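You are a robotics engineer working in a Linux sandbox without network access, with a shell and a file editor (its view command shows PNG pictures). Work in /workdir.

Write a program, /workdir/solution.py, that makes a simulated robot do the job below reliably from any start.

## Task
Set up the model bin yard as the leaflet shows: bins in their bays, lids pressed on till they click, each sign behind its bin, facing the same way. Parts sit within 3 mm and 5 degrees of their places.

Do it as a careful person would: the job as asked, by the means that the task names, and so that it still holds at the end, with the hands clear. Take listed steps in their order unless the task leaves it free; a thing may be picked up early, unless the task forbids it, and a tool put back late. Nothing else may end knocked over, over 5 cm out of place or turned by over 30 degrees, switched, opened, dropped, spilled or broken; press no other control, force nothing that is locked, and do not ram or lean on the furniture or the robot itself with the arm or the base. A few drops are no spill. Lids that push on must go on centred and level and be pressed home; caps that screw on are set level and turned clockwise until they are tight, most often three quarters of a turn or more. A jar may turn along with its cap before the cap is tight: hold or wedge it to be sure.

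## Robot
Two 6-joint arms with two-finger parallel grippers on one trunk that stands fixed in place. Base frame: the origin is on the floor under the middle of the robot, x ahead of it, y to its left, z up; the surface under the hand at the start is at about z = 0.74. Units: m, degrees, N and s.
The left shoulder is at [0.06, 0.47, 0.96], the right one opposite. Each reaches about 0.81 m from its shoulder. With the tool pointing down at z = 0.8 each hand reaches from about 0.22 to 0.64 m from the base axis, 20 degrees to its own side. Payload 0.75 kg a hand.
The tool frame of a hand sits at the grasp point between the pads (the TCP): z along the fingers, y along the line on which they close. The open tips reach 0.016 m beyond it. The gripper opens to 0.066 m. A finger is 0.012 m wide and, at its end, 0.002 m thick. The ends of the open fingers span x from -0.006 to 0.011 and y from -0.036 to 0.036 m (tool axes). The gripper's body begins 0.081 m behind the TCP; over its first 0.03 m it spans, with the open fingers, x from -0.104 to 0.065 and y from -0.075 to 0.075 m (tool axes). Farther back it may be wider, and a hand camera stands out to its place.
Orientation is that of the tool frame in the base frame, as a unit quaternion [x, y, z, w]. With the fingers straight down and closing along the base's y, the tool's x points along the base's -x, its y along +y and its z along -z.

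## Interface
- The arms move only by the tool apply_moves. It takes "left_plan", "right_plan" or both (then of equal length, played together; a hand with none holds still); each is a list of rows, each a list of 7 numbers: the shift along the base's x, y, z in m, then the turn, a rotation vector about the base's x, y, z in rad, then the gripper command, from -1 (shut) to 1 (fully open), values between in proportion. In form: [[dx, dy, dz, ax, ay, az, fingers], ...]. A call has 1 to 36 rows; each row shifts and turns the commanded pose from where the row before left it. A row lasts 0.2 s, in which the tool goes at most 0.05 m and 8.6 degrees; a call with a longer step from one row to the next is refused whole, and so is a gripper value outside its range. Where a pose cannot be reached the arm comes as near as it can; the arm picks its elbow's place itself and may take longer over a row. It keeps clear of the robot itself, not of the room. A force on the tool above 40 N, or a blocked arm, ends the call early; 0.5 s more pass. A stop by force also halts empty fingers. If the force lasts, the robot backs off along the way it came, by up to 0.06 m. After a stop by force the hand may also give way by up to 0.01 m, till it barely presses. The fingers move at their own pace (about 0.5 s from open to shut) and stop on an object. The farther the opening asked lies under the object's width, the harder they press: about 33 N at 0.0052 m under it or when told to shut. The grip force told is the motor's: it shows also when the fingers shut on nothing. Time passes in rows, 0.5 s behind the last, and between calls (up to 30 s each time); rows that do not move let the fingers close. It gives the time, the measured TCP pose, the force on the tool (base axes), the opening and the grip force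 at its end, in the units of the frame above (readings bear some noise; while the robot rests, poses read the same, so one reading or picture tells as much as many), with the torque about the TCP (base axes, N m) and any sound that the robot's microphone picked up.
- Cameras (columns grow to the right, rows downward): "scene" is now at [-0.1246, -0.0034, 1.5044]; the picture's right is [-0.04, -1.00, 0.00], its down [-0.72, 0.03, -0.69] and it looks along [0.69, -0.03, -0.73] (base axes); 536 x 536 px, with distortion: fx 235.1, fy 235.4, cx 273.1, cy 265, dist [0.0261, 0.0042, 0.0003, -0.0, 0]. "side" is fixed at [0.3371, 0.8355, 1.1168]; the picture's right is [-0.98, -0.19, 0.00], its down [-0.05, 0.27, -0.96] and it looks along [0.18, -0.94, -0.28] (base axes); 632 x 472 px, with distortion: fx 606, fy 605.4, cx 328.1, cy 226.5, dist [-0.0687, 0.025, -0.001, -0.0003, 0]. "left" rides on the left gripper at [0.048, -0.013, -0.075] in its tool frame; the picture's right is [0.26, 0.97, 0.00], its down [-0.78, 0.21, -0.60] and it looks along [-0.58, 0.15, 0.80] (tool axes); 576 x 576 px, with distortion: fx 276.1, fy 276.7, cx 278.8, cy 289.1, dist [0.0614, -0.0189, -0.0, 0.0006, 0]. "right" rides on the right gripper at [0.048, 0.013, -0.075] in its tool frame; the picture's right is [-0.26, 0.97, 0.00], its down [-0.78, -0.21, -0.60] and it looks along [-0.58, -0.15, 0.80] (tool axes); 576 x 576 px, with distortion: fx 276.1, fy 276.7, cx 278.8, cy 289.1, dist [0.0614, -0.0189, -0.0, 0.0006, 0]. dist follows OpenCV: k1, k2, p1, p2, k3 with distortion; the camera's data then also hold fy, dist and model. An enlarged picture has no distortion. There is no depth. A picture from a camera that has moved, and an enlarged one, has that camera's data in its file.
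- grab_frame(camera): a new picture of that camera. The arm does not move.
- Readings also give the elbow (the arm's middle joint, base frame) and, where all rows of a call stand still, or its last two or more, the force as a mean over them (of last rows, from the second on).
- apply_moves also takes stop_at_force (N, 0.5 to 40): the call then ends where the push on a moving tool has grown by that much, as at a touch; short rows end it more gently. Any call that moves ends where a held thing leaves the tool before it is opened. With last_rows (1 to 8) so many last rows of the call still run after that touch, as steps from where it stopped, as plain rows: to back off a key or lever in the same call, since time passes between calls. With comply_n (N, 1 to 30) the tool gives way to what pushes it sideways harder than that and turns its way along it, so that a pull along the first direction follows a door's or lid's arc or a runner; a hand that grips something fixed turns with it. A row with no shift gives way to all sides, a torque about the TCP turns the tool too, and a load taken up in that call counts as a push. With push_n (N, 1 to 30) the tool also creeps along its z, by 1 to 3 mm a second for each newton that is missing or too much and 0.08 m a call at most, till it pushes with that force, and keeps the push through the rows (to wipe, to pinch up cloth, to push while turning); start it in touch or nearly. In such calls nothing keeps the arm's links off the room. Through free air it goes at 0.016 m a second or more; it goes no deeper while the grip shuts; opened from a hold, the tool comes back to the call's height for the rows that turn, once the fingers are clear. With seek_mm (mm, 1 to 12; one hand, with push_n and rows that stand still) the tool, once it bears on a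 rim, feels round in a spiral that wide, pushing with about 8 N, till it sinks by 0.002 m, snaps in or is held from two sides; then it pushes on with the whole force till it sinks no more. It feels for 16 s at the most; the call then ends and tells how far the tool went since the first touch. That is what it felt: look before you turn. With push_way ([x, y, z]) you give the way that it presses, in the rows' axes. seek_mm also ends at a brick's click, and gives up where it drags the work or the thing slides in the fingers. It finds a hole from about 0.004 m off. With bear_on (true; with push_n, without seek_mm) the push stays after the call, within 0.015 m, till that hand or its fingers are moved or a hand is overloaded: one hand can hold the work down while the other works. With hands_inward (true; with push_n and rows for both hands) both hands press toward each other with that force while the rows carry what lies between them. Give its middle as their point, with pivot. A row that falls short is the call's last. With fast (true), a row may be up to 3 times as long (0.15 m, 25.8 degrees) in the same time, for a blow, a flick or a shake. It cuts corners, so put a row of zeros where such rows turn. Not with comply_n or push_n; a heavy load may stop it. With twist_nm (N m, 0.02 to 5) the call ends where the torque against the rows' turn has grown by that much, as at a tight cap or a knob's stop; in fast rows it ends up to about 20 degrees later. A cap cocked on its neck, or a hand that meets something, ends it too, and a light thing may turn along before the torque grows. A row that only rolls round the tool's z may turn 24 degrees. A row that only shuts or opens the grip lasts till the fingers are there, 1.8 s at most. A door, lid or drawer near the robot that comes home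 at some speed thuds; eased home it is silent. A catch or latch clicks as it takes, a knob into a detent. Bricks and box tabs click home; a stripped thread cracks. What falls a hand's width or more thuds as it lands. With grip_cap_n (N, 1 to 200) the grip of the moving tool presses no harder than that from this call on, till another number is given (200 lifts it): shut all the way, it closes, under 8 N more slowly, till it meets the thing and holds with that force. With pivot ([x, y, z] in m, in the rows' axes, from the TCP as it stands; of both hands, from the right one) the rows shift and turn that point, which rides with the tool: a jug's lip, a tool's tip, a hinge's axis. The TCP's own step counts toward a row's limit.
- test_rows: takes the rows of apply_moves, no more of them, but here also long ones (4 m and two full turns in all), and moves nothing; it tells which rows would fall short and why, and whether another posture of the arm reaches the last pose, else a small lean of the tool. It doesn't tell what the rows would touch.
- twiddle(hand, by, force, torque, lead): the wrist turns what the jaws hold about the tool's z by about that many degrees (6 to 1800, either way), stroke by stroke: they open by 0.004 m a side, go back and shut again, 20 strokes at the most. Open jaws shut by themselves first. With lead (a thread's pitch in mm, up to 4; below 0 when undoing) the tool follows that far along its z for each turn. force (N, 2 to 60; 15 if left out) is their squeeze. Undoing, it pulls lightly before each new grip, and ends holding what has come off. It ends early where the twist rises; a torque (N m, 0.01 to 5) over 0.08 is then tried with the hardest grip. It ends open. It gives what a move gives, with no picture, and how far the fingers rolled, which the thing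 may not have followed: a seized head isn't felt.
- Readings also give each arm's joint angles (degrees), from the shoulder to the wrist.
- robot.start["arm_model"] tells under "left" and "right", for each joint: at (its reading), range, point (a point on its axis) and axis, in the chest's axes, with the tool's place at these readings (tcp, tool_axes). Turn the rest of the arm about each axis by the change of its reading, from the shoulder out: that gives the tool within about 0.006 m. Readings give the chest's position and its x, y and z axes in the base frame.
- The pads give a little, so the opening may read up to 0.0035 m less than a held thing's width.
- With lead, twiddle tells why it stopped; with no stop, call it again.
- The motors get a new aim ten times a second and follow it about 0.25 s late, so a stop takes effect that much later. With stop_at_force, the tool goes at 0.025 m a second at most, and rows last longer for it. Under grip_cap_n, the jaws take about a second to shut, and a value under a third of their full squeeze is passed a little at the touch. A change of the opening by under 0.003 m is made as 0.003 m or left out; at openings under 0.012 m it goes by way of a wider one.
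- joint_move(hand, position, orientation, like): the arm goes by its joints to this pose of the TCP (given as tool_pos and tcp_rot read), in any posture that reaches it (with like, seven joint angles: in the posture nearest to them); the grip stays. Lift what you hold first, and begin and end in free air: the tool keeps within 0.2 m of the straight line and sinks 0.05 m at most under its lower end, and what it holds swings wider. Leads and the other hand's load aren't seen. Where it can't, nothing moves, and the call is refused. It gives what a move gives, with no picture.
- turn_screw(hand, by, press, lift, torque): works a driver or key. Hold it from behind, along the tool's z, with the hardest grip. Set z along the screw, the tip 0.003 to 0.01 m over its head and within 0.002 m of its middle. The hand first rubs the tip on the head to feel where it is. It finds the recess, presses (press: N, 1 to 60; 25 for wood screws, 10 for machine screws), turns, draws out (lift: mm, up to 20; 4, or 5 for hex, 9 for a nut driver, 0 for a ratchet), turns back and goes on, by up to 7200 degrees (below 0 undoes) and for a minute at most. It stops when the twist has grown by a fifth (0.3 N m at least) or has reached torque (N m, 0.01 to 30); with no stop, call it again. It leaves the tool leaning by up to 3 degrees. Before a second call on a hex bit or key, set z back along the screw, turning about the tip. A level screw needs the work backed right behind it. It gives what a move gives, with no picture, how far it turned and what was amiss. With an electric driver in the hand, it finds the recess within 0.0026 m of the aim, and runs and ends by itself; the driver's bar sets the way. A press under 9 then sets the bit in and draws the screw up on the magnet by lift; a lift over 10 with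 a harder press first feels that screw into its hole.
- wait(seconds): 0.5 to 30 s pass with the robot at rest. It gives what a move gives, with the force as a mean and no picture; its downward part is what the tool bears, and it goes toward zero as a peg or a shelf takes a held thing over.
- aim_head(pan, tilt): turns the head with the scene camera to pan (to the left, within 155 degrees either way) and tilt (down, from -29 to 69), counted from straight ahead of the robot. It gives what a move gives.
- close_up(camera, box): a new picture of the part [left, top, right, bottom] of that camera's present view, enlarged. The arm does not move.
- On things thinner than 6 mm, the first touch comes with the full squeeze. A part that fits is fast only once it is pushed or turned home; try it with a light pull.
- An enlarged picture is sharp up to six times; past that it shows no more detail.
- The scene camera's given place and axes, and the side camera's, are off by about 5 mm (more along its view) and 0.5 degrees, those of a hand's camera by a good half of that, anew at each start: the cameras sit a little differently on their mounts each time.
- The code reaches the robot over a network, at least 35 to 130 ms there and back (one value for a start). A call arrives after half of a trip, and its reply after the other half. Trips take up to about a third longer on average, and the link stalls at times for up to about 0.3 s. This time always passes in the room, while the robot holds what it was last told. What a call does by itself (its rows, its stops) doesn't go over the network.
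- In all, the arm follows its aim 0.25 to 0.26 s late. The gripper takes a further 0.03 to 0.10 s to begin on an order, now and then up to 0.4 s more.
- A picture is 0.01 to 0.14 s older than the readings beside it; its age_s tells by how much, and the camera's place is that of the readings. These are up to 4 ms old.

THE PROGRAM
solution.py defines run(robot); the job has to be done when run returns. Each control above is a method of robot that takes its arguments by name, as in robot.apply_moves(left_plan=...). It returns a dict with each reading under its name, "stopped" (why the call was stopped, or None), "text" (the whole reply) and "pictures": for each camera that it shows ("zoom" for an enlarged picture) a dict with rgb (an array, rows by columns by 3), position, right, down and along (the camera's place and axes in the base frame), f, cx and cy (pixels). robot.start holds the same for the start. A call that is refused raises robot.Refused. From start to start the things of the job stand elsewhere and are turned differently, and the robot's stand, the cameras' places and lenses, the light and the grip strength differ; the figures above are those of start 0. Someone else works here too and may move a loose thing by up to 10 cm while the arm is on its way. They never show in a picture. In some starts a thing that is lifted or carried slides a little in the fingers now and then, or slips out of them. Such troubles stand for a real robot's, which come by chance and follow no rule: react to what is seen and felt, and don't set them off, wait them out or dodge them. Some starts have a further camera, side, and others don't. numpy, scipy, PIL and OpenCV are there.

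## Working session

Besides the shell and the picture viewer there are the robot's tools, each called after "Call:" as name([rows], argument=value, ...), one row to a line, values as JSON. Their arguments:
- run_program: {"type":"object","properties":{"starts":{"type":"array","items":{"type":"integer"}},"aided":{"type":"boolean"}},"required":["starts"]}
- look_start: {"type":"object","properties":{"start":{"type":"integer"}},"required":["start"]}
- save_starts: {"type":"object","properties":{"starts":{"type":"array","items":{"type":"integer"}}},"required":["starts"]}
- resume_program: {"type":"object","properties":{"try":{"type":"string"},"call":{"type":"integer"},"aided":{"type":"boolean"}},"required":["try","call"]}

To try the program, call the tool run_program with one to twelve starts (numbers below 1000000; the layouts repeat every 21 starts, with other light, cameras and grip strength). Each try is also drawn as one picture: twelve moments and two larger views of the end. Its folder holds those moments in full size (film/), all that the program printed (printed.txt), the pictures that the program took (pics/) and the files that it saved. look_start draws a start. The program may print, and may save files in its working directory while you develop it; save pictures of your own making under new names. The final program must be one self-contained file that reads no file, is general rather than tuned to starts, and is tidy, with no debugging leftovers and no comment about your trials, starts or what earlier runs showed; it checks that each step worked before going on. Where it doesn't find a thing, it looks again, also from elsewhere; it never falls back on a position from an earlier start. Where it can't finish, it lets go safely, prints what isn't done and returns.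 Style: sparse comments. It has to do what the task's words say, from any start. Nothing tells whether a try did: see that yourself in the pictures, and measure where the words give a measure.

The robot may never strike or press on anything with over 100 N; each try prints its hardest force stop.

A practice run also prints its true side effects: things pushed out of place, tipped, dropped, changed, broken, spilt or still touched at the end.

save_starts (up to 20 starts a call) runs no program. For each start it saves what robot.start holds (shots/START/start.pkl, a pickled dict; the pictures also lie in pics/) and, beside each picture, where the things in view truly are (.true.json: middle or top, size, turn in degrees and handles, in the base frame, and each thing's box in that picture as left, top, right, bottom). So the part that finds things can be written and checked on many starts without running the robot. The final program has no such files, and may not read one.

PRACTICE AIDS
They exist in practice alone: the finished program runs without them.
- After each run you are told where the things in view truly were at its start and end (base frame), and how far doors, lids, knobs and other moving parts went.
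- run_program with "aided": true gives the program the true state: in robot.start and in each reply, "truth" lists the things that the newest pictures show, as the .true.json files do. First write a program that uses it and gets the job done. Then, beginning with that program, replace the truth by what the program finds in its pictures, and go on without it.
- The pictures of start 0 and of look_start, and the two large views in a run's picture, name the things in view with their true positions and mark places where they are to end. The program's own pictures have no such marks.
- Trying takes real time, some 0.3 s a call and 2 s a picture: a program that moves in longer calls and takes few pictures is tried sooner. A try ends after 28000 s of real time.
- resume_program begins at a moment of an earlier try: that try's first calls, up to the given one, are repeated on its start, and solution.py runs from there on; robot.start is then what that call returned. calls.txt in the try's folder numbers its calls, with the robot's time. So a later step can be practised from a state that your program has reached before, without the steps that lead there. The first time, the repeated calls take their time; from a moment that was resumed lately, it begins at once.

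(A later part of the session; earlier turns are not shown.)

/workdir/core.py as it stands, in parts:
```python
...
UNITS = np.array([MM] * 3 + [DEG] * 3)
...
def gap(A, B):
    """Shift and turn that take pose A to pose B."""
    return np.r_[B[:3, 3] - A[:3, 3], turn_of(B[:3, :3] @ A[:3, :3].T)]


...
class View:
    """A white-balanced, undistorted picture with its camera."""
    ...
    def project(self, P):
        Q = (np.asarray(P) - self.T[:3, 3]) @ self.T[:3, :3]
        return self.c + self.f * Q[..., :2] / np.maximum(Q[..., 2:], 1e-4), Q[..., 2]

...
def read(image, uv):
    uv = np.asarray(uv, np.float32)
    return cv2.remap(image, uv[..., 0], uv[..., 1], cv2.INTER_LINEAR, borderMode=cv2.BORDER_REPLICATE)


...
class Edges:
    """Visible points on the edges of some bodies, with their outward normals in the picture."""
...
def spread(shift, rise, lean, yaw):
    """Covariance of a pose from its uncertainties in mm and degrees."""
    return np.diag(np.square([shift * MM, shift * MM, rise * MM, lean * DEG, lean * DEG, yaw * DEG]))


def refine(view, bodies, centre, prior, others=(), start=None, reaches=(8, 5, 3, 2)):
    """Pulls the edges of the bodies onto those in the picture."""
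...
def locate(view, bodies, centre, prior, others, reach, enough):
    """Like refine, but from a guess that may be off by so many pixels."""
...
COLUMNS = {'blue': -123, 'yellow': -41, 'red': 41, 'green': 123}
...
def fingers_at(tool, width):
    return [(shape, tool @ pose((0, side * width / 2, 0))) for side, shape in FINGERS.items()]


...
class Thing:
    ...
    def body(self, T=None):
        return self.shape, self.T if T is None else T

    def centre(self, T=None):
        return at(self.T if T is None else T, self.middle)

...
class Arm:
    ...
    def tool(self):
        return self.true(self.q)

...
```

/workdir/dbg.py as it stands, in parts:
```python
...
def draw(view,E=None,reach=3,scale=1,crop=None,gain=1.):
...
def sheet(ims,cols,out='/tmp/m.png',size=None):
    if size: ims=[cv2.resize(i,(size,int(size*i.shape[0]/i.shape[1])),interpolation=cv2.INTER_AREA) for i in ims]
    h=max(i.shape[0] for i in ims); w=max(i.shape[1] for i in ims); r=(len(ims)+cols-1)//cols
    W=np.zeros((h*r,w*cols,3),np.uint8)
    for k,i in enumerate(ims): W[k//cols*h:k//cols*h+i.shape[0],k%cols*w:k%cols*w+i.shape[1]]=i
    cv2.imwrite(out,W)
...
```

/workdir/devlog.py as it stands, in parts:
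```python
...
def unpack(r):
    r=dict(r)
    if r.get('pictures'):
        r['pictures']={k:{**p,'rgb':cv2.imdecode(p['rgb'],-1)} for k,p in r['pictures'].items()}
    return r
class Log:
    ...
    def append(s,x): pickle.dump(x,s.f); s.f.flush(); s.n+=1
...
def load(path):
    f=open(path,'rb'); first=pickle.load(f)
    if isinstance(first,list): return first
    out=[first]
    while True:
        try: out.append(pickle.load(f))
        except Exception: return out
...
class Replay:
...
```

```bash
cd /workdir && ls runs/*/calls.pkl | tr '\n' ' '; nproc; free -g; cat devlog.py; cat dbg.py; df -h /workdir /tmp | cat
```

```text
runs/011_start1/calls.pkl runs/011_start2/calls.pkl runs/011_start4/calls.pkl runs/011_start6/calls.pkl runs/012_start4/calls.pkl runs/013_start4/calls.pkl runs/014_start2/calls.pkl runs/015_start4/calls.pkl runs/016_start4/calls.pkl runs/017_start4/calls.pkl runs/018_start11/calls.pkl runs/018_start12/calls.pkl runs/018_start7/calls.pkl runs/019_start13/calls.pkl runs/019_start14/calls.pkl runs/019_start15/calls.pkl runs/019_start7/calls.pkl runs/020_start1/calls.pkl runs/020_start15/calls.pkl runs/020_start19/calls.pkl runs/020_start20/calls.pkl runs/020_start3/calls.pkl runs/020_start9/calls.pkl runs/021_start17/calls.pkl runs/021_start18/calls.pkl runs/021_start21/calls.pkl runs/021_start23/calls.pkl runs/022_start100/calls.pkl runs/022_start103/calls.pkl runs/022_start104/calls.pkl runs/022_start105/calls.pkl runs/022_start106/calls.pkl runs/022_start107/calls.pkl runs/022_start108/calls.pkl runs/022_start109/calls.pkl runs/022_start110/calls.pkl runs/022_start111/calls.pkl runs/023_start100/calls.pkl runs/023_start101/calls.pkl runs/023_start102/calls.pkl runs/023_start107/calls.pkl runs/023_start112/calls.pkl runs/023_start113/calls.pkl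 runs/023_start114/calls.pkl runs/023_start115/calls.pkl runs/024_start116/calls.pkl runs/024_start117/calls.pkl runs/024_start118/calls.pkl runs/024_start119/calls.pkl runs/024_start120/calls.pkl runs/024_start121/calls.pkl runs/024_start122/calls.pkl runs/024_start123/calls.pkl runs/028_start127/calls.pkl runs/028_start134/calls.pkl runs/028_start140/calls.pkl runs/028_start148/calls.pkl runs/028_start155/calls.pkl runs/028_start176/calls.pkl runs/028_start197/calls.pkl runs/028_start218/calls.pkl 2
               total        used        free      shared  buff/cache   available
Mem:               3           0           2           0           1           3
Swap:              0           0           0
import pickle, glob, sys, cv2, numpy as np, time
def pack(r):
    r=dict(r)
    if r.get('pictures'):
        r['pictures']={k:{**p,'rgb':cv2.imencode('.png',np.asarray(p['rgb']))[1]} for k,p in r['pictures'].items()}
    return r
def unpack(r):
    r=dict(r)
    if r.get('pictures'):
        r['pictures']={k:{**p,'rgb':cv2.imdecode(p['rgb'],-1)} for k,p in r['pictures'].items()}
    return r
class Log:
    def __init__(s): s.f=open('calls.pkl','wb'); s.n=0
    def append(s,x): pickle.dump(x,s.f); s.f.flush(); s.n+=1
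    def __len__(s): return s.n
def load(path):
    f=open(path,'rb'); first=pickle.load(f)
    if isinstance(first,list): return first
    out=[first]
    while True:
        try: out.append(pickle.load(f))
        except Exception: return out
class Proxy:
    def __init__(s,robot):
        s.r=robot; s.start=robot.start; s.Refused=robot.Refused; s.calls=Log(); s.calls.append(('start',{},pack(robot.start)))
        s.truth={}; s.keep(robot.start); s.t=0
    def keep(s,r):
        t=r.get('truth')
        if t:
            for x in (t['things'] if isinstance(t,dict) else t): s.truth[x['name']]=dict(x,call=len(s.calls)-1)
        s.t=r.get('t',getattr(s,'t',0))
    def __getattr__(s,name):
        def call(**k):
            try: r=getattr(s.r,name)(**k)
            except s.Refused as e:
                s.calls.append((name,k,{'refused':str(e)})); raise
            p=pack(r)
            if name not in('grab_frame','close_up'): p.pop('pictures',None)
            s.calls.append((name,k,p)); s.keep(r); return r
        return call
    def save(s): pass
class End(BaseException): pass
class Replay:
    class Refused(Exception): pass
    def __init__(s,run):
        s.dir=glob.glob(f'/workdir/runs/{run}*')[0]
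        s.calls=load(s.dir+'/calls.pkl'); s.start=unpack(s.calls[0][2]); s.i=0
    def __getattr__(s,name):
        def call(**k):
            s.i+=1
            if s.i>=len(s.calls): raise End('log ends')
            n,kk,r=s.calls[s.i]
            if n!=name: raise End(f'call {s.i}: {name} but log has {n}')
            if 'refused' in r: raise s.Refused(r['refused'])
            return unpack(r)
        return call
def launch(robot,entry='run',extra=''):
    src=''.join(open(f).read() for f in sorted(glob.glob('/workdir/src/*.py')))+extra
    open('core_used.py','w').write(src)
    p=Proxy(robot); f=open('trace.txt','w')
    def trace(*a): print(f'[{len(p.calls)-1} {p.t:.0f}s]',*a,file=f,flush=True)
    ns={'__name__':'core','trace':trace}
    exec(compile(src,'core_used.py','exec'),ns)
    ns['trace']=trace; ns['miss']=lambda th: miss(p,th,ns); ns['PROXY']=p
    np.set_printoptions(precision=3,suppress=True,linewidth=200)
    try: ns[entry](p)
    except Exception:
        import traceback; trace('CRASH',traceback.format_exc()[-900:]); print('CRASH, see trace')
    finally: p.save(); trace('cpu',round(time.process_time()),'MB',__import__('resource').getrusage(0).ru_maxrss//1024)

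COL=('blue','yellow','red','green')
NAMES={'base':'bin yard base',**{f'{c} bin':f'{c} model bin' for c in COL},**{f'{c} lid':f'{c} bin lid' for c in COL},
 'blue sign':'apple core sign','yellow sign':'cracked cup sign','red sign':'light bulb sign','green sign':'bottle sign'}
def miss(p,th,ns):
    tr=p.truth.get(NAMES[th.name])
    if tr is None or th.T is None: return ''
    c=ns['at'](th.T,(th.shape.V.min(0)+th.shape.V.max(0))/2); y=(np.degrees(ns['yaw_of'](th.T))-tr['yaw']+180)%360-180
    if th.kind=='lid': y=(y+90)%180-90
    return f"err{((c-tr['centre'])*1e3).round(1)} yaw {y:.1f} tilt {np.degrees(ns['lean_of'](th.T)):.1f}/{tr['tilt']}"+('' if tr['call']>=len(p.calls)-3 else ' (old)')
import sys; sys.path.insert(0,'/workdir')
from core import *
import pickle,glob
np.set_printoptions(precision=3,suppress=True,linewidth=180)
def draw(view,E=None,reach=3,scale=1,crop=None,gain=1.):
    im=np.clip(view.rgb[...,::-1]*gain*220/view.white,0,255).astype(np.uint8)
    im=cv2.resize(im,None,fx=scale,fy=scale,interpolation=cv2.INTER_CUBIC)
    for e in ([] if E is None else E if isinstance(E,list) else [E]):
        if not e.count: continue
        d,w=e.match(view,reach)
        for uv,o,di,wi in zip(e.uv,e.out,d,w):
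            p=tuple(((uv+.5)*scale*16-8).astype(int))
            c=(255,0,255) if wi==0 else (0,255,0) if abs(di)<1 else (255,255,0)
            if wi>0: cv2.line(im,p,tuple(((uv+o*di+.5)*scale*16-8).astype(int)),c,1,cv2.LINE_AA,4)
            cv2.circle(im,p,int(14*scale**.5),c,-1,cv2.LINE_AA,4)
    return im
def sheet(ims,cols,out='/tmp/m.png',size=None):
    if size: ims=[cv2.resize(i,(size,int(size*i.shape[0]/i.shape[1])),interpolation=cv2.INTER_AREA) for i in ims]
    h=max(i.shape[0] for i in ims); w=max(i.shape[1] for i in ims); r=(len(ims)+cols-1)//cols
    W=np.zeros((h*r,w*cols,3),np.uint8)
    for k,i in enumerate(ims): W[k//cols*h:k//cols*h+i.shape[0],k%cols*w:k%cols*w+i.shape[1]]=i
    cv2.imwrite(out,W)
def log(run): return pickle.load(open(glob.glob(f'/workdir/runs/{run}*/log.pkl')[0],'rb'))
def tool_of(st,h): return pose(st[h+'_tool_pos'],Rotation.from_quat(st[h+'_tcp_rot']).as_matrix())
Filesystem      Size  Used Avail Use% Mounted on
/dev/vda        252G   11G   71G  14% /
/dev/vda        252G   11G   71G  14% /
```

```bash
cd /workdir && mkdir -p /tmp/held && cat > t/dumpheld.py <<'EOF'
"""dumpheld.py run: replays and saves the inputs of see_held for lids"""
import sys,devlog,numpy as np,pickle
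run=sys.argv[1]
rp=devlog.Replay(run)
src=open(rp.dir+'/core_used.py').read()
ns={'__name__':'core'}; exec(compile(src,'core_used.py','exec'),ns)
ns['trace']=lambda *a:None; ns['miss']=lambda th:''
out=[]; old=ns['Sight'].see_held
def see_held(s,arm,view,prior):
    part=arm.held
    rec=None
    if part.kind=='lid':
        rec=dict(i=rp.i,pic=rp.calls[rp.i][2],side=arm.side,cast=view.cast,vT=view.T,tool=arm.tool,width=arm.width,name=part.name,prior=prior,
             things={t.name:t.T for t in [s.base]+s.parts},before=arm.in_hand.copy(),heard=arm.heard)
    old(s,arm,view,prior)
    if rec: rec['after']=arm.in_hand.copy(); out.append(rec)
ns['Sight'].see_held=see_held
class Stop(BaseException): pass
oldstep=ns['Job'].step
def step(s,todo):
    if todo[0].kind=='sign' or (run=='028_start134' and rp.i>330): raise devlog.End('signs')
    return oldstep(s,todo)
ns['Job'].step=step
try: ns['run'](rp)
except devlog.End as e: print(run,e,len(out))
pickle.dump(out,open(f'/tmp/held/{run}.pkl','wb'))
EOF
cat py; time (ls -d runs/028_* runs/024_* runs/023_* | xargs -n1 basename | xargs -P2 -n1 ./py t/dumpheld.py 2>&1 | tail -30)
```

```text
#!/bin/sh
cd /workdir; python3 build.py; OMP_NUM_THREADS=1 OPENBLAS_NUM_THREADS=1 PYTHONPATH=/workdir:$PYTHONPATH exec python3 "$@"
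Still running in the background as job /tmp/bash_jobs.1000/5a2fb88dae36 (pid 20175).
```

```bash
cd /workdir && cat /tmp/bash_jobs.1000/5a2fb88dae36/stdout; cat > t/heldstat.py <<'EOF'
import sys,glob,pickle,numpy as np,devlog
from dbg import *
for f in sorted(glob.glob('/tmp/held/*.pkl')):
    recs=pickle.load(open(f,'rb')); cur=None; line=''
    for r in recs:
        if r['name']!=cur:
            if line: print(line)
            cur=r['name']; line=f"{f[-7:-4]} {cur[:3]}"; anchor=r['after']; continue
        d=gap(r['tool']@anchor,r['tool']@r['after'])/UNITS
        line+=f" |{r['i']} {d[0]:.1f},{d[1]:.1f},{d[2]:.1f};{d[3]:.0f},{d[4]:.0f}"
    print(line)
EOF
./py t/heldstat.py | cut -c1-230
```

```text
#!/bin/sh
cd /workdir; python3 build.py; OMP_NUM_THREADS=1 OPENBLAS_NUM_THREADS=1 PYTHONPATH=/workdir:$PYTHONPATH exec python3 "$@"
024_start116 signs 16
024_start117 signs 18
024_start118 signs 19
024_start119 signs 16
024_start120 signs 17
the base slipped out
024_start121 signs 20
024_start122 signs 16
024_start123 signs 19
the base slipped out
028_start127 signs 19
028_start140 signs 19
the base slipped out
the red lid does not go in
the right arm was stopped on its way
028_start134 signs 29
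the base slipped out
the yellow lid is not where it was
028_start148 signs 26
the base slipped out
the base is not where it was
028_start155 signs 19
the base slipped out
028_start176 signs 18
the base slipped out
the base slipped out
the green bin is not where it was
028_start197 signs 18
the base slipped out
028_start218 signs 19
100 blu |249 0.3,0.2,0.3;0,-0 |252 0.4,0.3,0.6;1,-0 |261 0.4,0.3,0.6;0,-0 |263 0.4,0.3,0.6;1,-0 |265 0.4,0.3,0.6;1,-0 |269 0.4,0.3,0.6;0,-1 |271 1.7,1.4,2.8;4,-2 |273 0.6,0.4,1.0;2,-2 |276 0.3,0.1,0.6;2,-1 |278 0.5,0.4,1.0;2,-1 |2
100 red |314 0.4,-0.2,0.8;-0,1 |317 0.7,-0.3,0.8;-1,0 |326 0.8,-0.4,1.0;-1,0
100 gre |343 -0.3,-0.6,-0.8;-2,-1 |346 -0.0,-0.5,0.0;-2,-4 |348 0.5,-0.4,1.1;-2,-1 |351 -0.0,-0.5,-0.0;-3,-3 |359 -0.0,-0.5,-0.1;-3,-4
100 yel |376 -0.4,0.2,0.1;0,1 |379 -0.4,0.5,0.1;1,1 |384 0.0,-0.0,0.5;0,0
101 red |223 -0.3,-0.6,-0.2;-1,4 |226 -0.4,-0.2,-0.6;-0,4 |232 -0.2,0.3,0.1;0,4
101 blu |250 0.4,0.8,0.7;-1,-1 |253 0.9,0.9,1.2;-1,-0 |257 0.9,0.7,1.1;-1,-1
101 gre |281 0.2,-0.0,0.3;-0,-2 |284 0.2,0.0,0.4;-0,-2 |287 0.2,-0.0,0.4;-1,-2
101 yel |304 -0.7,0.0,0.5;-0,0 |307 -0.8,0.0,0.6;-1,0 |311 -0.7,-0.1,0.5;-1,0
102 blu |193 0.0,-0.2,0.0;1,0 |195 0.1,-0.1,0.2;1,0 |201 -0.2,-0.4,-0.3;0,1
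102 red |217 -0.1,-0.1,0.0;-0,0 |220 -0.3,-0.2,-0.4;-0,1 |222 -0.3,-0.2,-0.3;-0,1
102 gre |240 0.0,0.0,0.1;-0,-0 |243 0.1,0.1,0.2;-0,-0 |249 -0.1,0.0,0.3;-0,0
102 yel |265 0.1,-0.2,0.2;0,-3 |268 0.2,-0.2,0.3;-0,-3 |270 0.1,-0.1,0.1;-0,-3 |279 0.0,-0.2,0.4;-0,-2
107 blu |197 0.1,-0.1,0.4;1,-0 |200 0.3,0.1,0.6;1,-0 |203 0.2,0.0,0.5;1,0
107 red |220 -0.1,-0.1,-3.5;-0,-2 |223 -0.2,0.0,-3.4;0,-1 |227 -0.0,0.4,-3.1;0,0 |229 -0.5,-0.1,-3.9;-0,1 |231 -0.4,-0.2,-4.0;-0,1 |240 -0.7,-0.2,-3.8;-0,2
107 yel |258 0.1,0.2,0.2;1,-1 |261 0.2,0.1,0.3;1,-1 |270 0.2,0.1,0.3;1,-1 |272 0.5,-0.1,-3.7;0,-1 |274 0.4,0.0,-3.8;0,-1 |279 0.4,0.0,-3.8;1,-1
107 gre |294 0.1,-0.0,0.2;-1,-1 |297 0.1,-0.1,0.3;-1,-1 |304 0.5,-0.7,1.5;-2,-1 |307 0.1,-0.2,0.6;-2,-0 |317 -1.8,-0.7,-0.8;-2,4 |320 -2.1,-0.2,-1.9;-1,5 |326 -2.2,-0.1,-1.9;-1,6
112 blu |217 0.3,0.6,0.8;-1,-0 |220 0.5,0.7,1.0;-1,-0 |226 0.3,0.3,0.6;-2,-0
112 red |241 0.4,-0.2,0.7;-1,1 |243 0.7,-0.3,0.8;-1,1 |252 0.7,-0.4,0.8;-1,1
112 gre |269 -0.5,0.1,-5.8;1,1 |272 -0.8,0.4,-6.5;1,1 |277 -1.0,-0.7,-5.9;-1,2 |279 -0.9,-0.9,-5.5;-2,1 |282 -1.0,-0.6,-5.7;-2,1 |285 -1.0,-0.6,-5.7;-2,1 |287 -0.8,-0.5,-5.8;-2,1
112 yel |303 -0.4,-0.0,0.3;-0,0 |305 -0.5,-0.1,0.3;-0,0 |308 -0.5,-0.1,0.3;-1,0
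113 red |295 -0.1,-0.2,-0.0;0,0 |298 -0.1,-0.2,0.0;0,0 |303 -0.0,-0.1,0.1;0,0
113 blu |323 0.1,-0.2,-0.1;1,-2 |326 0.2,-0.5,0.3;0,-2 |331 0.9,-1.6,1.7;0,-3
113 gre |352 0.1,0.2,-0.2;1,-2 |354 0.1,0.3,-0.3;0,-2 |358 0.2,0.2,-0.1;0,-2
113 yel |375 -0.4,0.2,-3.9;-1,1 |378 0.1,0.0,-7.1;-0,0 |384 0.1,-0.0,-7.1;-0,0
114 blu |263 0.3,0.6,0.8;-1,-0 |266 0.3,0.6,0.9;-1,-0 |272 0.4,0.7,1.0;-1,-0
114 red |288 0.1,-0.0,0.2;-0,0 |290 0.9,0.6,1.4;2,1 |293 1.4,1.1,2.4;3,1 |298 2.7,2.3,4.1;5,-1 |300 1.7,1.5,3.0;4,0 |302 1.6,1.3,2.7;4,0 |308 1.5,1.8,2.6;5,1 |310 1.8,2.2,3.0;5,0 |313 1.7,1.9,2.7;5,0 |322 1.4,1.6,2.6;5,1 |324 1.7,
114 gre |360 0.0,-0.1,0.2;-0,-2 |363 0.2,-0.2,0.5;-1,-2 |369 0.1,-0.0,0.3;-0,-2
114 yel |385 -0.4,0.0,0.3;-0,0 |387 -0.4,-0.1,0.3;-0,0 |391 -0.4,-0.1,0.3;-1,0
115 red |230 0.1,0.1,0.1;1,0 |233 0.2,0.2,0.3;1,0 |236 0.1,0.2,0.1;1,3
115 blu |253 0.3,0.6,0.8;-1,-0 |256 0.6,1.1,1.3;-2,-1 |263 0.7,1.3,1.6;-3,-1 |265 0.7,1.4,1.6;-3,-1 |267 0.7,1.3,1.6;-3,-1 |276 0.7,1.2,1.6;-3,-1
115 gre |294 -0.2,0.0,0.0;0,-0 |297 -0.2,-0.0,-0.0;-0,-0 |302 -0.1,-0.1,0.0;-1,-1
115 yel |317 0.1,0.1,-6.6;0,-0 |319 -0.0,0.2,-6.6;0,-0 |323 -0.0,0.3,-6.6;0,-0
116 red |227 0.1,0.1,0.2;0,0 |230 0.1,0.1,0.3;0,0 |232 -0.1,-0.0,0.1;-0,0
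116 blu |248 0.4,1.0,1.2;-0,1 |251 0.3,0.8,1.1;-1,-0 |258 0.2,0.7,0.9;-1,-0
116 gre |274 0.2,0.0,0.2;-1,0 |277 0.5,-0.2,0.7;-1,1 |282 0.1,0.0,0.2;-0,-1
116 yel |300 -0.5,-0.0,0.4;-1,0 |302 -0.4,-0.1,0.3;-0,0 |305 -0.4,-0.1,0.3;-0,0
117 blu |248 0.1,0.7,0.5;-1,-0 |251 0.4,1.3,1.2;-2,-1 |258 0.1,0.7,1.3;-4,1 |261 -0.0,0.1,0.9;-3,1 |269 0.1,0.0,0.7;-3,0
117 red |284 -0.1,-0.1,-0.1;0,0 |287 0.1,0.1,0.2;1,0 |293 0.0,0.1,0.0;1,0
117 gre |311 0.0,0.1,0.1;0,-0 |314 0.1,0.0,0.2;-0,-0 |319 0.1,-0.0,0.2;-0,-0
117 yel |343 -0.3,-0.1,0.1;-0,0 |346 -0.4,-0.0,0.2;-0,0 |350 -0.3,-0.0,0.2;-0,0
118 red |212 -0.1,-0.6,-0.2;1,-1 |214 -0.2,-0.7,-0.4;1,-1 |217 -0.3,-0.8,-0.5;1,-1
118 blu |235 0.5,0.9,1.3;-1,1 |238 0.4,0.8,1.2;-1,-0 |246 0.3,0.6,0.9;-1,-0
118 gre |262 0.1,0.0,0.2;0,-2 |264 0.1,0.0,0.2;0,-2 |268 0.2,0.0,0.3;0,-2 |270 0.1,0.0,0.3;0,-2 |273 0.2,-0.0,0.3;-0,-2 |279 0.2,0.0,0.3;0,-2
118 yel |295 -0.5,-0.1,0.3;-0,0 |297 -0.5,-0.1,0.4;-0,0 |300 -0.5,-0.1,0.4;-0,0
119 red |229 0.1,0.0,0.4;0,0 |231 0.3,0.2,0.6;0,-0 |234 -0.1,-0.0,-0.0;0,0
119 blu |251 0.3,0.3,1.0;-3,1 |254 0.4,0.6,1.0;-1,0 |259 0.4,0.5,1.0;-2,-0
119 yel |274 -0.5,-0.0,0.3;-0,0 |277 -0.6,-0.1,0.4;-1,0 |285 -0.6,-0.1,0.4;-1,0
119 gre |301 -0.3,0.2,0.1;1,-0 |304 -0.4,0.2,0.3;1,-0 |308 -0.6,0.3,0.4;2,-0
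120 blu |220 0.2,0.6,0.7;-1,-0 |223 0.5,0.7,1.1;-1,-0 |229 0.4,0.7,0.9;-1,-0
120 red |250 -0.1,0.0,-0.1;0,1 |252 -0.2,-0.1,-0.3;0,1 |259 -0.2,0.0,-0.2;0,1
120 gre |277 -0.0,0.0,-0.0;-1,-0 |280 0.3,-0.2,0.6;-1,0 |282 0.0,0.0,0.2;-1,-0 |288 0.0,-0.0,0.1;-1,-0
120 yel |305 -0.3,0.0,0.2;-0,0 |308 -0.3,-0.0,0.2;-0,0 |310 -0.3,-0.1,0.2;-0,0
121 blu |267 0.2,0.1,0.4;0,-0 |270 0.2,-0.1,0.5;1,-0 |273 0.4,0.2,0.7;1,-0 |279 0.4,0.2,0.7;0,-0
121 red |299 0.5,-0.4,0.7;-1,1 |302 0.7,-0.4,0.8;-1,1 |311 -0.7,-0.4,0.7;-1,5 |313 -0.9,-0.2,0.5;-0,5 |316 -0.8,-0.2,0.5;-1,5 |322 -0.8,-0.2,0.6;-1,5
121 yel |340 -0.0,-0.1,0.0;-1,0 |343 0.1,0.1,0.3;-1,0 |349 0.0,-0.1,-0.0;-0,0
121 gre |365 -0.1,-0.0,0.0;-0,-0 |368 -0.1,-0.0,-0.0;-0,-0 |372 -0.2,0.0,0.0;-0,-0
122 red |204 0.2,-0.4,0.7;-1,-0 |206 0.1,0.1,0.3;-0,0 |211 -0.1,-0.0,0.1;0,0
122 blu |226 0.3,0.2,0.5;0,-0 |228 0.4,0.2,0.6;0,-0 |234 0.4,0.3,0.7;0,-0
122 gre |251 0.1,0.1,0.2;1,-1 |253 -0.0,0.1,0.1;1,-1 |259 0.0,0.0,0.2;0,-1
122 yel |275 -0.5,-0.1,0.3;-0,0 |277 -0.5,-0.1,0.3;-1,0 |280 -0.5,-0.1,0.3;-1,0
123 blu |236 0.2,0.0,0.5;1,-0 |239 0.4,0.2,0.7;1,-0 |249 0.7,0.8,2.3;3,0 |252 -0.1,0.2,0.9;2,1 |255 -0.1,0.2,0.9;1,1 |260 0.0,0.3,0.9;0,1
123 red |275 0.1,0.0,0.4;-0,-0 |277 0.0,-0.0,0.3;-0,0 |281 -0.0,-0.1,0.2;-0,0
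123 gre |298 0.4,-0.2,0.9;-0,-1 |300 0.5,-0.1,0.9;-0,-0 |307 0.2,0.1,0.4;0,-1
123 yel |323 -0.5,-0.0,0.3;-0,0 |326 -0.6,-0.1,0.4;-0,0 |334 -0.6,-0.1,0.4;-0,0
127 red |212 -0.0,-0.1,-0.2;0,0 |215 0.1,0.1,0.2;1,-0 |225 -0.6,0.1,0.5;1,2 |228 -0.8,-0.2,0.0;0,-0 |231 -0.6,-0.1,0.3;0,-1 |239 -0.4,-0.0,0.4;0,-1
127 blu |255 0.3,0.6,0.8;-1,-1 |258 0.4,0.6,0.9;-1,-1 |261 0.4,0.4,0.6;-1,-1
127 gre |279 -0.0,0.1,-0.1;1,-0 |282 -0.1,0.1,0.2;0,0 |288 0.7,-0.3,0.9;-1,-2
127 yel |303 -0.3,-0.0,0.2;-0,0 |305 -0.4,-0.0,0.3;-0,0 |312 -0.3,-0.1,0.2;-0,0
134 red |314 0.1,-0.0,0.1;0,0 |316 0.7,0.7,1.6;2,2 |319 1.2,1.3,2.6;4,1 |324 2.2,2.4,4.7;7,-1 |326 1.6,2.0,3.3;6,-0 |332 1.1,2.0,2.7;6,1 |335 1.0,1.9,2.7;7,1 |345 2.5,1.3,4.8;2,-1 |348 3.5,1.4,5.1;2,-3 |351 4.1,1.8,5.2;3,-4 |354 4
140 red |258 -0.2,-0.2,-0.2;0,0 |260 -0.3,-0.2,-0.4;0,1 |266 -0.4,-0.3,-0.5;0,1
140 blu |281 0.2,0.7,0.6;-1,-0 |284 0.3,0.8,1.0;-1,-0 |293 0.2,0.8,1.0;-1,-0 |295 0.2,0.8,0.9;-1,0 |298 0.2,0.8,1.0;-1,0 |305 0.1,0.6,0.8;-1,0
140 gre |322 -0.4,-0.0,-2.4;-1,1 |325 -0.4,-0.1,-2.4;-1,0 |330 -0.3,-0.1,-2.4;-1,0
140 yel |345 -0.3,-0.0,0.2;-0,0 |348 -0.4,-0.0,0.2;-0,0 |355 -0.3,-0.1,0.2;-0,0
148 red |208 0.5,0.6,1.0;-3,-0 |210 0.6,0.9,1.1;-3,-1 |217 0.5,0.9,1.1;-2,-1 |219 0.7,1.3,1.5;-3,-1 |222 0.5,0.6,0.9;-2,-1 |228 0.6,0.5,0.7;-1,-1
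148 blu |243 -0.0,1.6,-4.2;-1,3 |246 0.3,1.8,-3.8;-1,1 |249 0.3,1.9,-3.7;-1,0 |255 0.4,1.8,-3.7;-1,0 |257 0.1,1.7,-4.0;-2,2 |259 0.3,1.8,-3.7;-2,1 |265 0.3,1.1,-3.5;-3,0
148 gre |284 0.2,0.2,-0.3;1,-2 |287 0.2,0.2,-0.2;1,-2 |291 1.1,-0.4,1.2;-1,-4 |293 0.2,0.2,-0.2;0,-3 |295 0.2,0.2,-0.2;0,-2 |298 0.3,0.2,-0.1;0,-2
148 yel |327 0.1,-0.1,0.4;-1,-1 |329 0.3,-0.2,0.3;-1,0 |335 0.3,-0.3,0.4;-1,1
155 red |263 0.3,-0.4,0.5;-1,-1 |265 0.6,0.4,1.1;0,-1 |269 0.5,0.2,0.8;-0,-3
155 blu |285 0.2,-0.3,-0.1;1,-3 |288 0.3,-0.5,0.3;0,-3 |296 0.9,-2.1,2.1;0,-5 |298 0.4,-0.5,0.2;0,-4 |300 0.5,-0.4,0.0;1,-4 |304 1.1,-1.7,1.8;0,-5
155 gre |321 0.2,0.3,-0.1;1,-2 |323 0.1,0.3,-0.1;1,-2 |327 0.5,0.1,0.4;0,-2
155 yel |342 -0.5,-0.1,0.3;-1,0 |344 -0.6,-0.1,0.4;-1,0 |353 -0.5,-0.2,0.3;-1,0
176 red |243 0.1,-0.1,0.3;-0,0 |246 0.2,0.1,0.4;0,-0 |252 0.3,0.3,0.6;0,-0
176 blu |269 0.3,-0.1,-0.1;0,-3 |272 0.2,-0.4,0.2;0,-3 |281 0.9,-2.1,2.5;-0,-4
176 gre |297 -0.1,0.2,0.1;2,-0 |300 0.1,0.1,0.3;1,-0 |310 -0.1,0.2,0.1;2,-1 |313 -0.1,0.2,-0.1;2,-2 |317 -0.2,0.2,0.3;2,0
176 yel |333 -0.3,-0.0,0.1;-0,0 |335 -0.3,-0.1,0.1;-0,0 |337 -0.2,-0.1,0.2;-0,0
197 red |263 0.3,-0.1,0.9;-3,-0 |266 0.3,0.2,0.5;0,0 |268 0.3,0.2,0.4;0,1 |274 0.2,0.2,0.4;0,1
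197 blu |294 -0.1,-0.2,-0.0;1,-1 |297 0.0,-0.4,0.2;0,-1 |300 0.1,-0.7,0.6;1,-1 |305 0.1,-0.5,0.3;1,-2
197 gre |321 -0.1,0.1,-0.0;1,0 |324 0.1,0.0,0.4;0,-1 |328 0.6,-0.1,0.7;1,-3
197 yel |343 -0.3,-0.1,0.2;-0,0 |345 -0.4,-0.1,0.2;-1,0 |349 -0.5,-0.1,0.3;-1,0
218 red |300 0.1,-0.1,0.2;0,0 |303 -0.1,-0.1,-0.0;-0,0 |305 0.2,0.2,0.4;0,-0
218 blu |321 0.2,-0.5,0.4;0,-2 |324 0.2,-0.4,0.2;0,-2 |329 0.5,-1.3,1.7;-1,-3 |331 0.1,-0.5,0.4;1,-2 |334 0.1,-0.3,0.2;0,-2 |340 0.7,-1.5,2.0;-1,-3
218 gre |356 0.1,0.2,-0.0;1,-1 |359 0.2,0.3,-0.0;1,-2 |362 0.3,0.1,0.4;0,-2
218 yel |377 -0.6,-0.0,0.3;-0,0 |380 -0.6,-0.2,0.4;-1,0 |383 -0.6,-0.2,0.4;-1,0
```

```bash
cd /workdir && cat > t/heldlib.py <<'EOF'
import sys,glob,pickle,numpy as np,devlog
from dbg import *
import core
TH={t.name:t for t in [Thing('base','brown')]+[Thing(k,c) for k in ('bin','lid','sign') for c in COLUMNS]}
def episodes(pattern='*'):
    for f in sorted(glob.glob(f'/tmp/held/{pattern}.pkl')):
        recs=pickle.load(open(f,'rb')); ep=[]
        for r in recs:
            if ep and r['name']!=ep[0]['name']: yield f[-7:-4],ep; ep=[]
            ep.append(r)
        if ep: yield f[-7:-4],ep
def view_of(r):
    v=View(devlog.unpack(r['pic'])['pictures'][r['side']],r['cast']); v.T=r['vT']; return v
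def others(r):
    return [TH[n].body(T) for n,T in r['things'].items() if T is not None and n!=r['name']]+fingers_at(r['tool'],r['width'])
EOF
cat > t/heldview.py <<'EOF'
from t.heldlib import *
want=[a.split(':') for a in sys.argv[1:]]
ims=[]
for st,i in want:
    for s,ep in episodes('*'+st):
        for r in ep:
            if r['i']==int(i):
                v=view_of(r); lid=TH[r['name']]
                for ih in (ep[1]['after'],r['after']):
                    T=r['tool']@ih
                    im=draw(v,Edges(v,[lid.body(T)],others(r)),reach=8 if ih is ep[1]['after'] else 3,scale=3)
                    u,w=(v.project(lid.centre(r['tool']@ep[1]['after']))[0]*3).astype(int)
                    ims.append(im[max(0,w-400):w+400,max(0,u-400):u+400])
sheet(ims,2)
EOF
./py t/heldview.py 134:316 155:296
```

```text
(no output)
```

View /tmp/m.png

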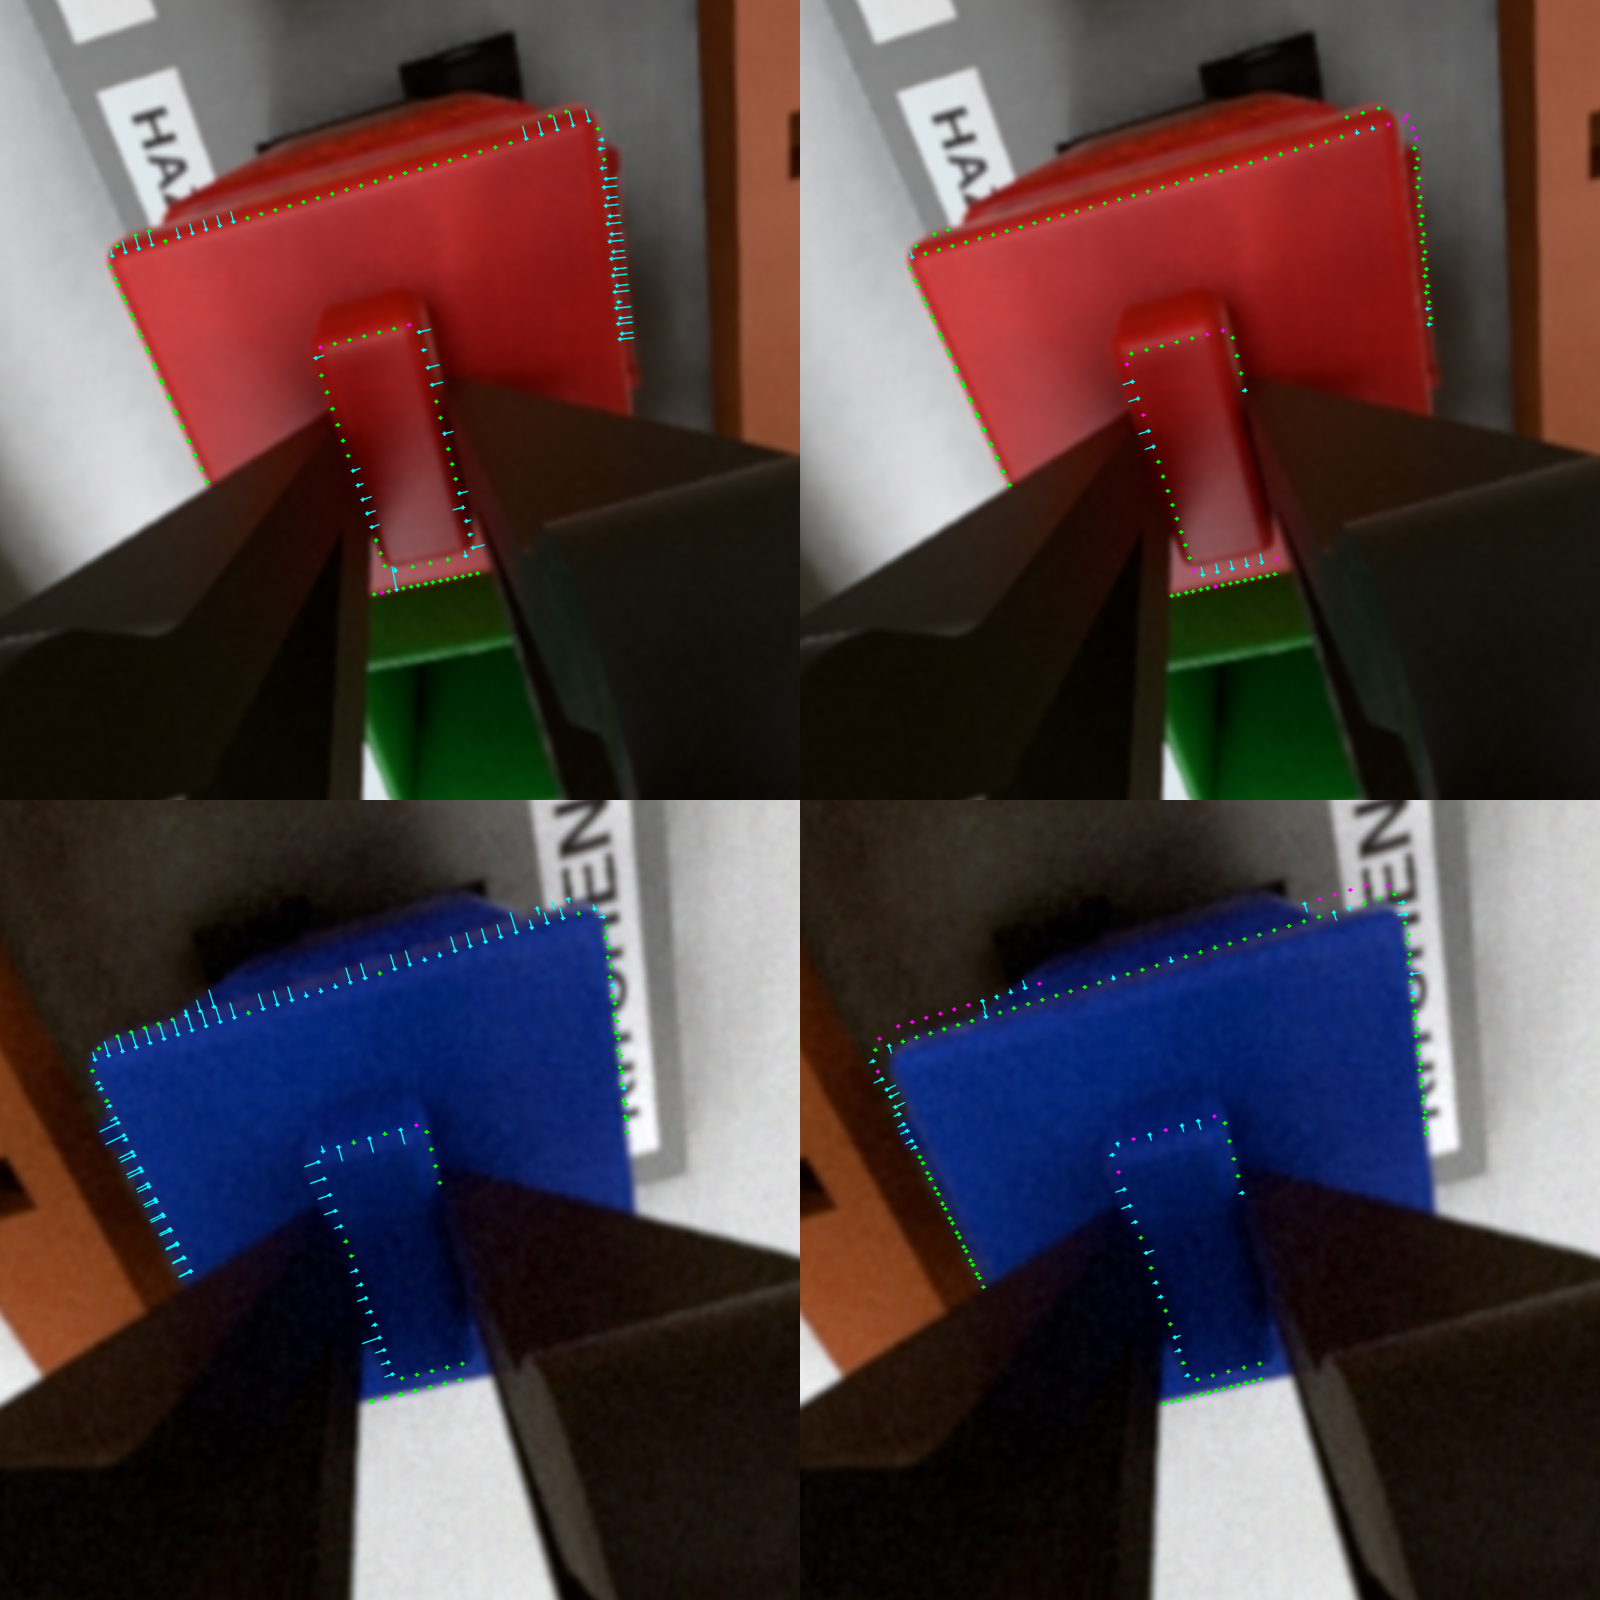

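```bash
cd /workdir && cat > t/heldtest.py <<'EOF'
from t.heldlib import *
def fitit(v,lid,T,prior,oth):
    return locate(v,[lid.body(T)],lid.centre(T),prior,oth,0,0.6)
def tool_prior(tool,tip,centre,slip,swing,side=0.3,twist=0.5):
    R=tool[:3,:3]; A=np.kron(np.eye(2),R)
    S=A@np.diag(np.square([slip*MM,side*MM,slip*MM,twist*DEG,swing*DEG,twist*DEG]))@A.T
    G=np.eye(6); r=centre-tip; G[:3,3:]=-np.array([[0,-r[2],r[1]],[r[2],0,-r[0]],[-r[1],r[0],0]])
    return G@S@G.T
mode=sys.argv[1]
for s,ep in episodes(sys.argv[2] if len(sys.argv)>2 else '*'):
    lid=TH[ep[0]['name']]; ih=anchor=ep[0]['after']; line=f"{s} {lid.name[:3]}"
    for n,r in enumerate(ep[1:9]):
        v=view_of(r); oth=others(r); T=r['tool']@ih
        prior=r['prior']
        if 'C' in mode:
            sd=np.sqrt(np.diag(prior)); prior=tool_prior(r['tool'],at(r['tool'],FINGERTIP*[1,1,0.6]),lid.centre(T),sd[0]/MM,sd[3]/DEG)
        fit=fitit(v,lid,T,prior,oth)
        stay=refine(v,[lid.body(T)],lid.centre(T),spread(0.1,0.1,0.1,0.1),oth,reaches=(2,))
        moved_=True
        if 'B' in mode and fit.share<stay.share+0.15: moved_=False
        if moved_: ih=inv(r['tool'])@fit.D@T
        d=gap(r['tool']@anchor,r['tool']@ih)/UNITS
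        line+=f" |{stay.share*100:.0f}>{fit.share*100:.0f}"+(f" {d[0]:.1f},{d[1]:.1f},{d[2]:.1f};{d[3]:.0f},{d[4]:.0f}" if moved_ else '')
    print(line,flush=True)
EOF
(./py t/heldtest.py B > /tmp/hB.txt & ./py t/heldtest.py C > /tmp/hC.txt; wait); cut -c1-200 /tmp/hB.txt
```

```text
100 blu |90>87 |87>89 |86>89 |85>88 |84>89 |85>84 |82>87 |77>81
100 red |68>89 0.4,-0.2,0.8;-0,1 |90>89 |88>87
100 gre |78>87 |73>82 |72>71 |77>86 |72>83
100 yel |64>63 |57>59 |64>63
101 red |82>85 |89>91 |81>81
101 blu |73>82 |81>86 |83>82
101 gre |89>87 |85>86 |89>87
101 yel |70>73 |68>70 |68>70
102 blu |91>91 |84>71 |87>87
102 red |94>93 |94>88 |94>89
102 gre |91>90 |90>92 |89>91
102 yel |82>86 |84>88 |84>88 |80>87
107 blu |84>91 |84>76 |83>73
107 red |21>94 -0.1,-0.1,-3.5;-0,-2 |87>86 |86>87 |89>84 |93>92 |88>82
107 yel |89>90 |86>87 |87>88 |41>89 0.5,-0.1,-3.7;0,-1 |89>89 |89>89
107 gre |92>90 |91>90 |70>80 |90>89 |28>79 -1.8,-0.7,-0.8;-1,4 |72>97 -2.1,-0.2,-1.9;-1,5 |99>97
112 blu |77>89 |82>87 |82>84
112 red |68>93 0.4,-0.2,0.7;-1,1 |91>92 |92>93
112 gre |17>80 -0.5,0.1,-5.8;1,1 |81>90 |53>85 -1.0,-0.7,-5.9;-1,2 |81>81 |90>91 |89>90 |88>86
112 yel |68>69 |67>68 |68>68
113 red |93>93 |92>91 |90>90
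113 blu |66>78 |64>77 |60>81 0.3,-0.8,0.6;1,-3
113 gre |84>92 |84>92 |84>88
113 yel |22>67 -0.4,0.2,-3.9;-1,1 |19>70 0.1,0.0,-7.1;-0,0 |71>71
114 blu |72>87 0.3,0.6,0.8;-1,-0 |92>92 |87>87
114 red |95>92 |88>94 |87>76 |88>70 |87>66 |84>87 |75>89 |72>87 0.2,0.6,0.6;2,-0
114 gre |79>85 |79>78 |81>78
114 yel |66>68 |66>66 |66>65
115 red |85>95 |90>91 |87>91
115 blu |64>85 0.3,0.6,0.8;-1,-0 |90>85 |83>83 |90>89 |89>89 |84>88
115 gre |86>85 |85>84 |83>82
115 yel |4>73 0.1,0.1,-6.6;0,-0 |71>71 |71>70
116 red |91>94 |87>90 |82>85
116 blu |55>79 0.4,1.0,1.2;-0,1 |84>83 |76>85
116 gre |83>78 |74>77 |86>75
116 yel |64>65 |67>66 |66>67
117 blu |72>93 0.1,0.7,0.5;-1,-0 |92>80 |84>89 |82>93 |75>89
117 red |77>88 |73>89 0.1,0.1,0.2;1,0 |86>86
117 gre |85>85 |79>79 |77>83
117 yel |69>68 |71>70 |70>69
118 red |76>95 -0.1,-0.6,-0.2;1,-1 |87>84 |88>88
118 blu |83>82 |87>78 |85>86
118 gre |87>89 |87>80 |88>85 |85>80 |88>86 |89>84
118 yel |66>68 |65>67 |64>67
119 red |86>94 |79>90 |83>86
119 blu |59>87 0.3,0.3,1.0;-3,1 |89>89 |86>87
119 yel |68>69 |70>70 |68>70
119 gre |72>70 |72>72 |65>72
120 blu |66>94 0.2,0.6,0.7;-1,-0 |89>89 |88>87
120 red |85>85 |89>90 |88>88
120 gre |91>90 |75>83 |86>83 |88>85
120 yel |71>75 |71>73 |70>74
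121 blu |87>84 |84>85 |82>83 |83>72
121 red |69>89 0.5,-0.4,0.7;-1,1 |90>91 |63>90 -0.7,-0.3,0.7;-1,5 |89>92 |87>88 |89>88
121 yel |97>97 |86>96 |95>95
121 gre |85>87 |83>88 |82>82
122 red |83>86 |92>94 |86>89
122 blu |75>73 |75>71 |72>69
122 gre |88>84 |80>77 |87>85
122 yel |69>69 |67>68 |68>68
123 blu |91>92 |87>90 |71>90 -0.1,0.2,0.8;1,1 |90>88 |91>91 |88>88
123 red |90>93 |86>91 |84>92
123 gre |73>78 |72>81 |86>86
123 yel |66>67 |64>67 |63>66
127 red |81>92 |77>86 |65>91 -0.7,0.1,0.5;1,2 |90>88 |89>89 |90>86
127 blu |67>86 0.3,0.6,0.8;-1,-1 |85>83 |83>85
127 gre |78>77 |85>83 |77>78
127 yel |68>69 |67>68 |67>69
134 red |83>90 |80>86 |76>88 |73>87 |75>83 |58>65 |55>87 0.0,1.0,0.6;2,3 |51>62
140 red |70>89 -0.2,-0.2,-0.2;0,0 |80>80 |79>79
140 blu |71>84 |69>86 0.3,0.8,1.0;-1,-0 |81>80 |83>82 |87>88 |81>85
140 gre |38>87 -0.4,-0.0,-2.4;-1,1 |87>87 |85>87
140 yel |71>70 |71>71 |70>71
148 red |87>77 |87>88 |89>84 |88>86 |88>89 |84>73
148 blu |30>80 -0.0,1.6,-4.2;-1,3 |72>79 |75>73 |75>73 |78>78 |70>74 |64>77
148 gre |79>76 |91>87 |84>78 |86>83 |87>83 |79>80
148 yel |84>74 |83>82 |79>80
155 red |79>86 |78>84 |87>72
155 blu |67>74 |60>82 0.1,-0.6,0.5;0,-1 |70>75 |79>80 |86>83 |63>76
155 gre |74>74 |80>82 |71>81
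155 yel |67>68 |66>66 |67>67
176 red |92>92 |91>90 |89>70
176 blu |69>68 |65>87 0.0,-0.5,0.4;0,-1 |81>78
176 gre |95>95 |86>83 |93>85 |95>96 |92>89
176 yel |68>69 |67>68 |68>68
197 red |83>69 |83>85 |82>80 |80>72
197 blu |68>80 |67>69 |67>91 0.0,-0.7,0.6;1,-0 |88>84
197 gre |90>86 |81>79 |84>73
197 yel |68>69 |66>69 |66>68
218 red |89>88 |81>79 |88>90
218 blu |70>80 |70>81 |54>76 0.5,-1.3,1.7;-1,-3 |65>86 0.1,-0.5,0.4;1,-2 |81>76 |74>75
218 gre |82>93 |83>91 |75>80
218 yel |66>67 |65>66 |65>66
```

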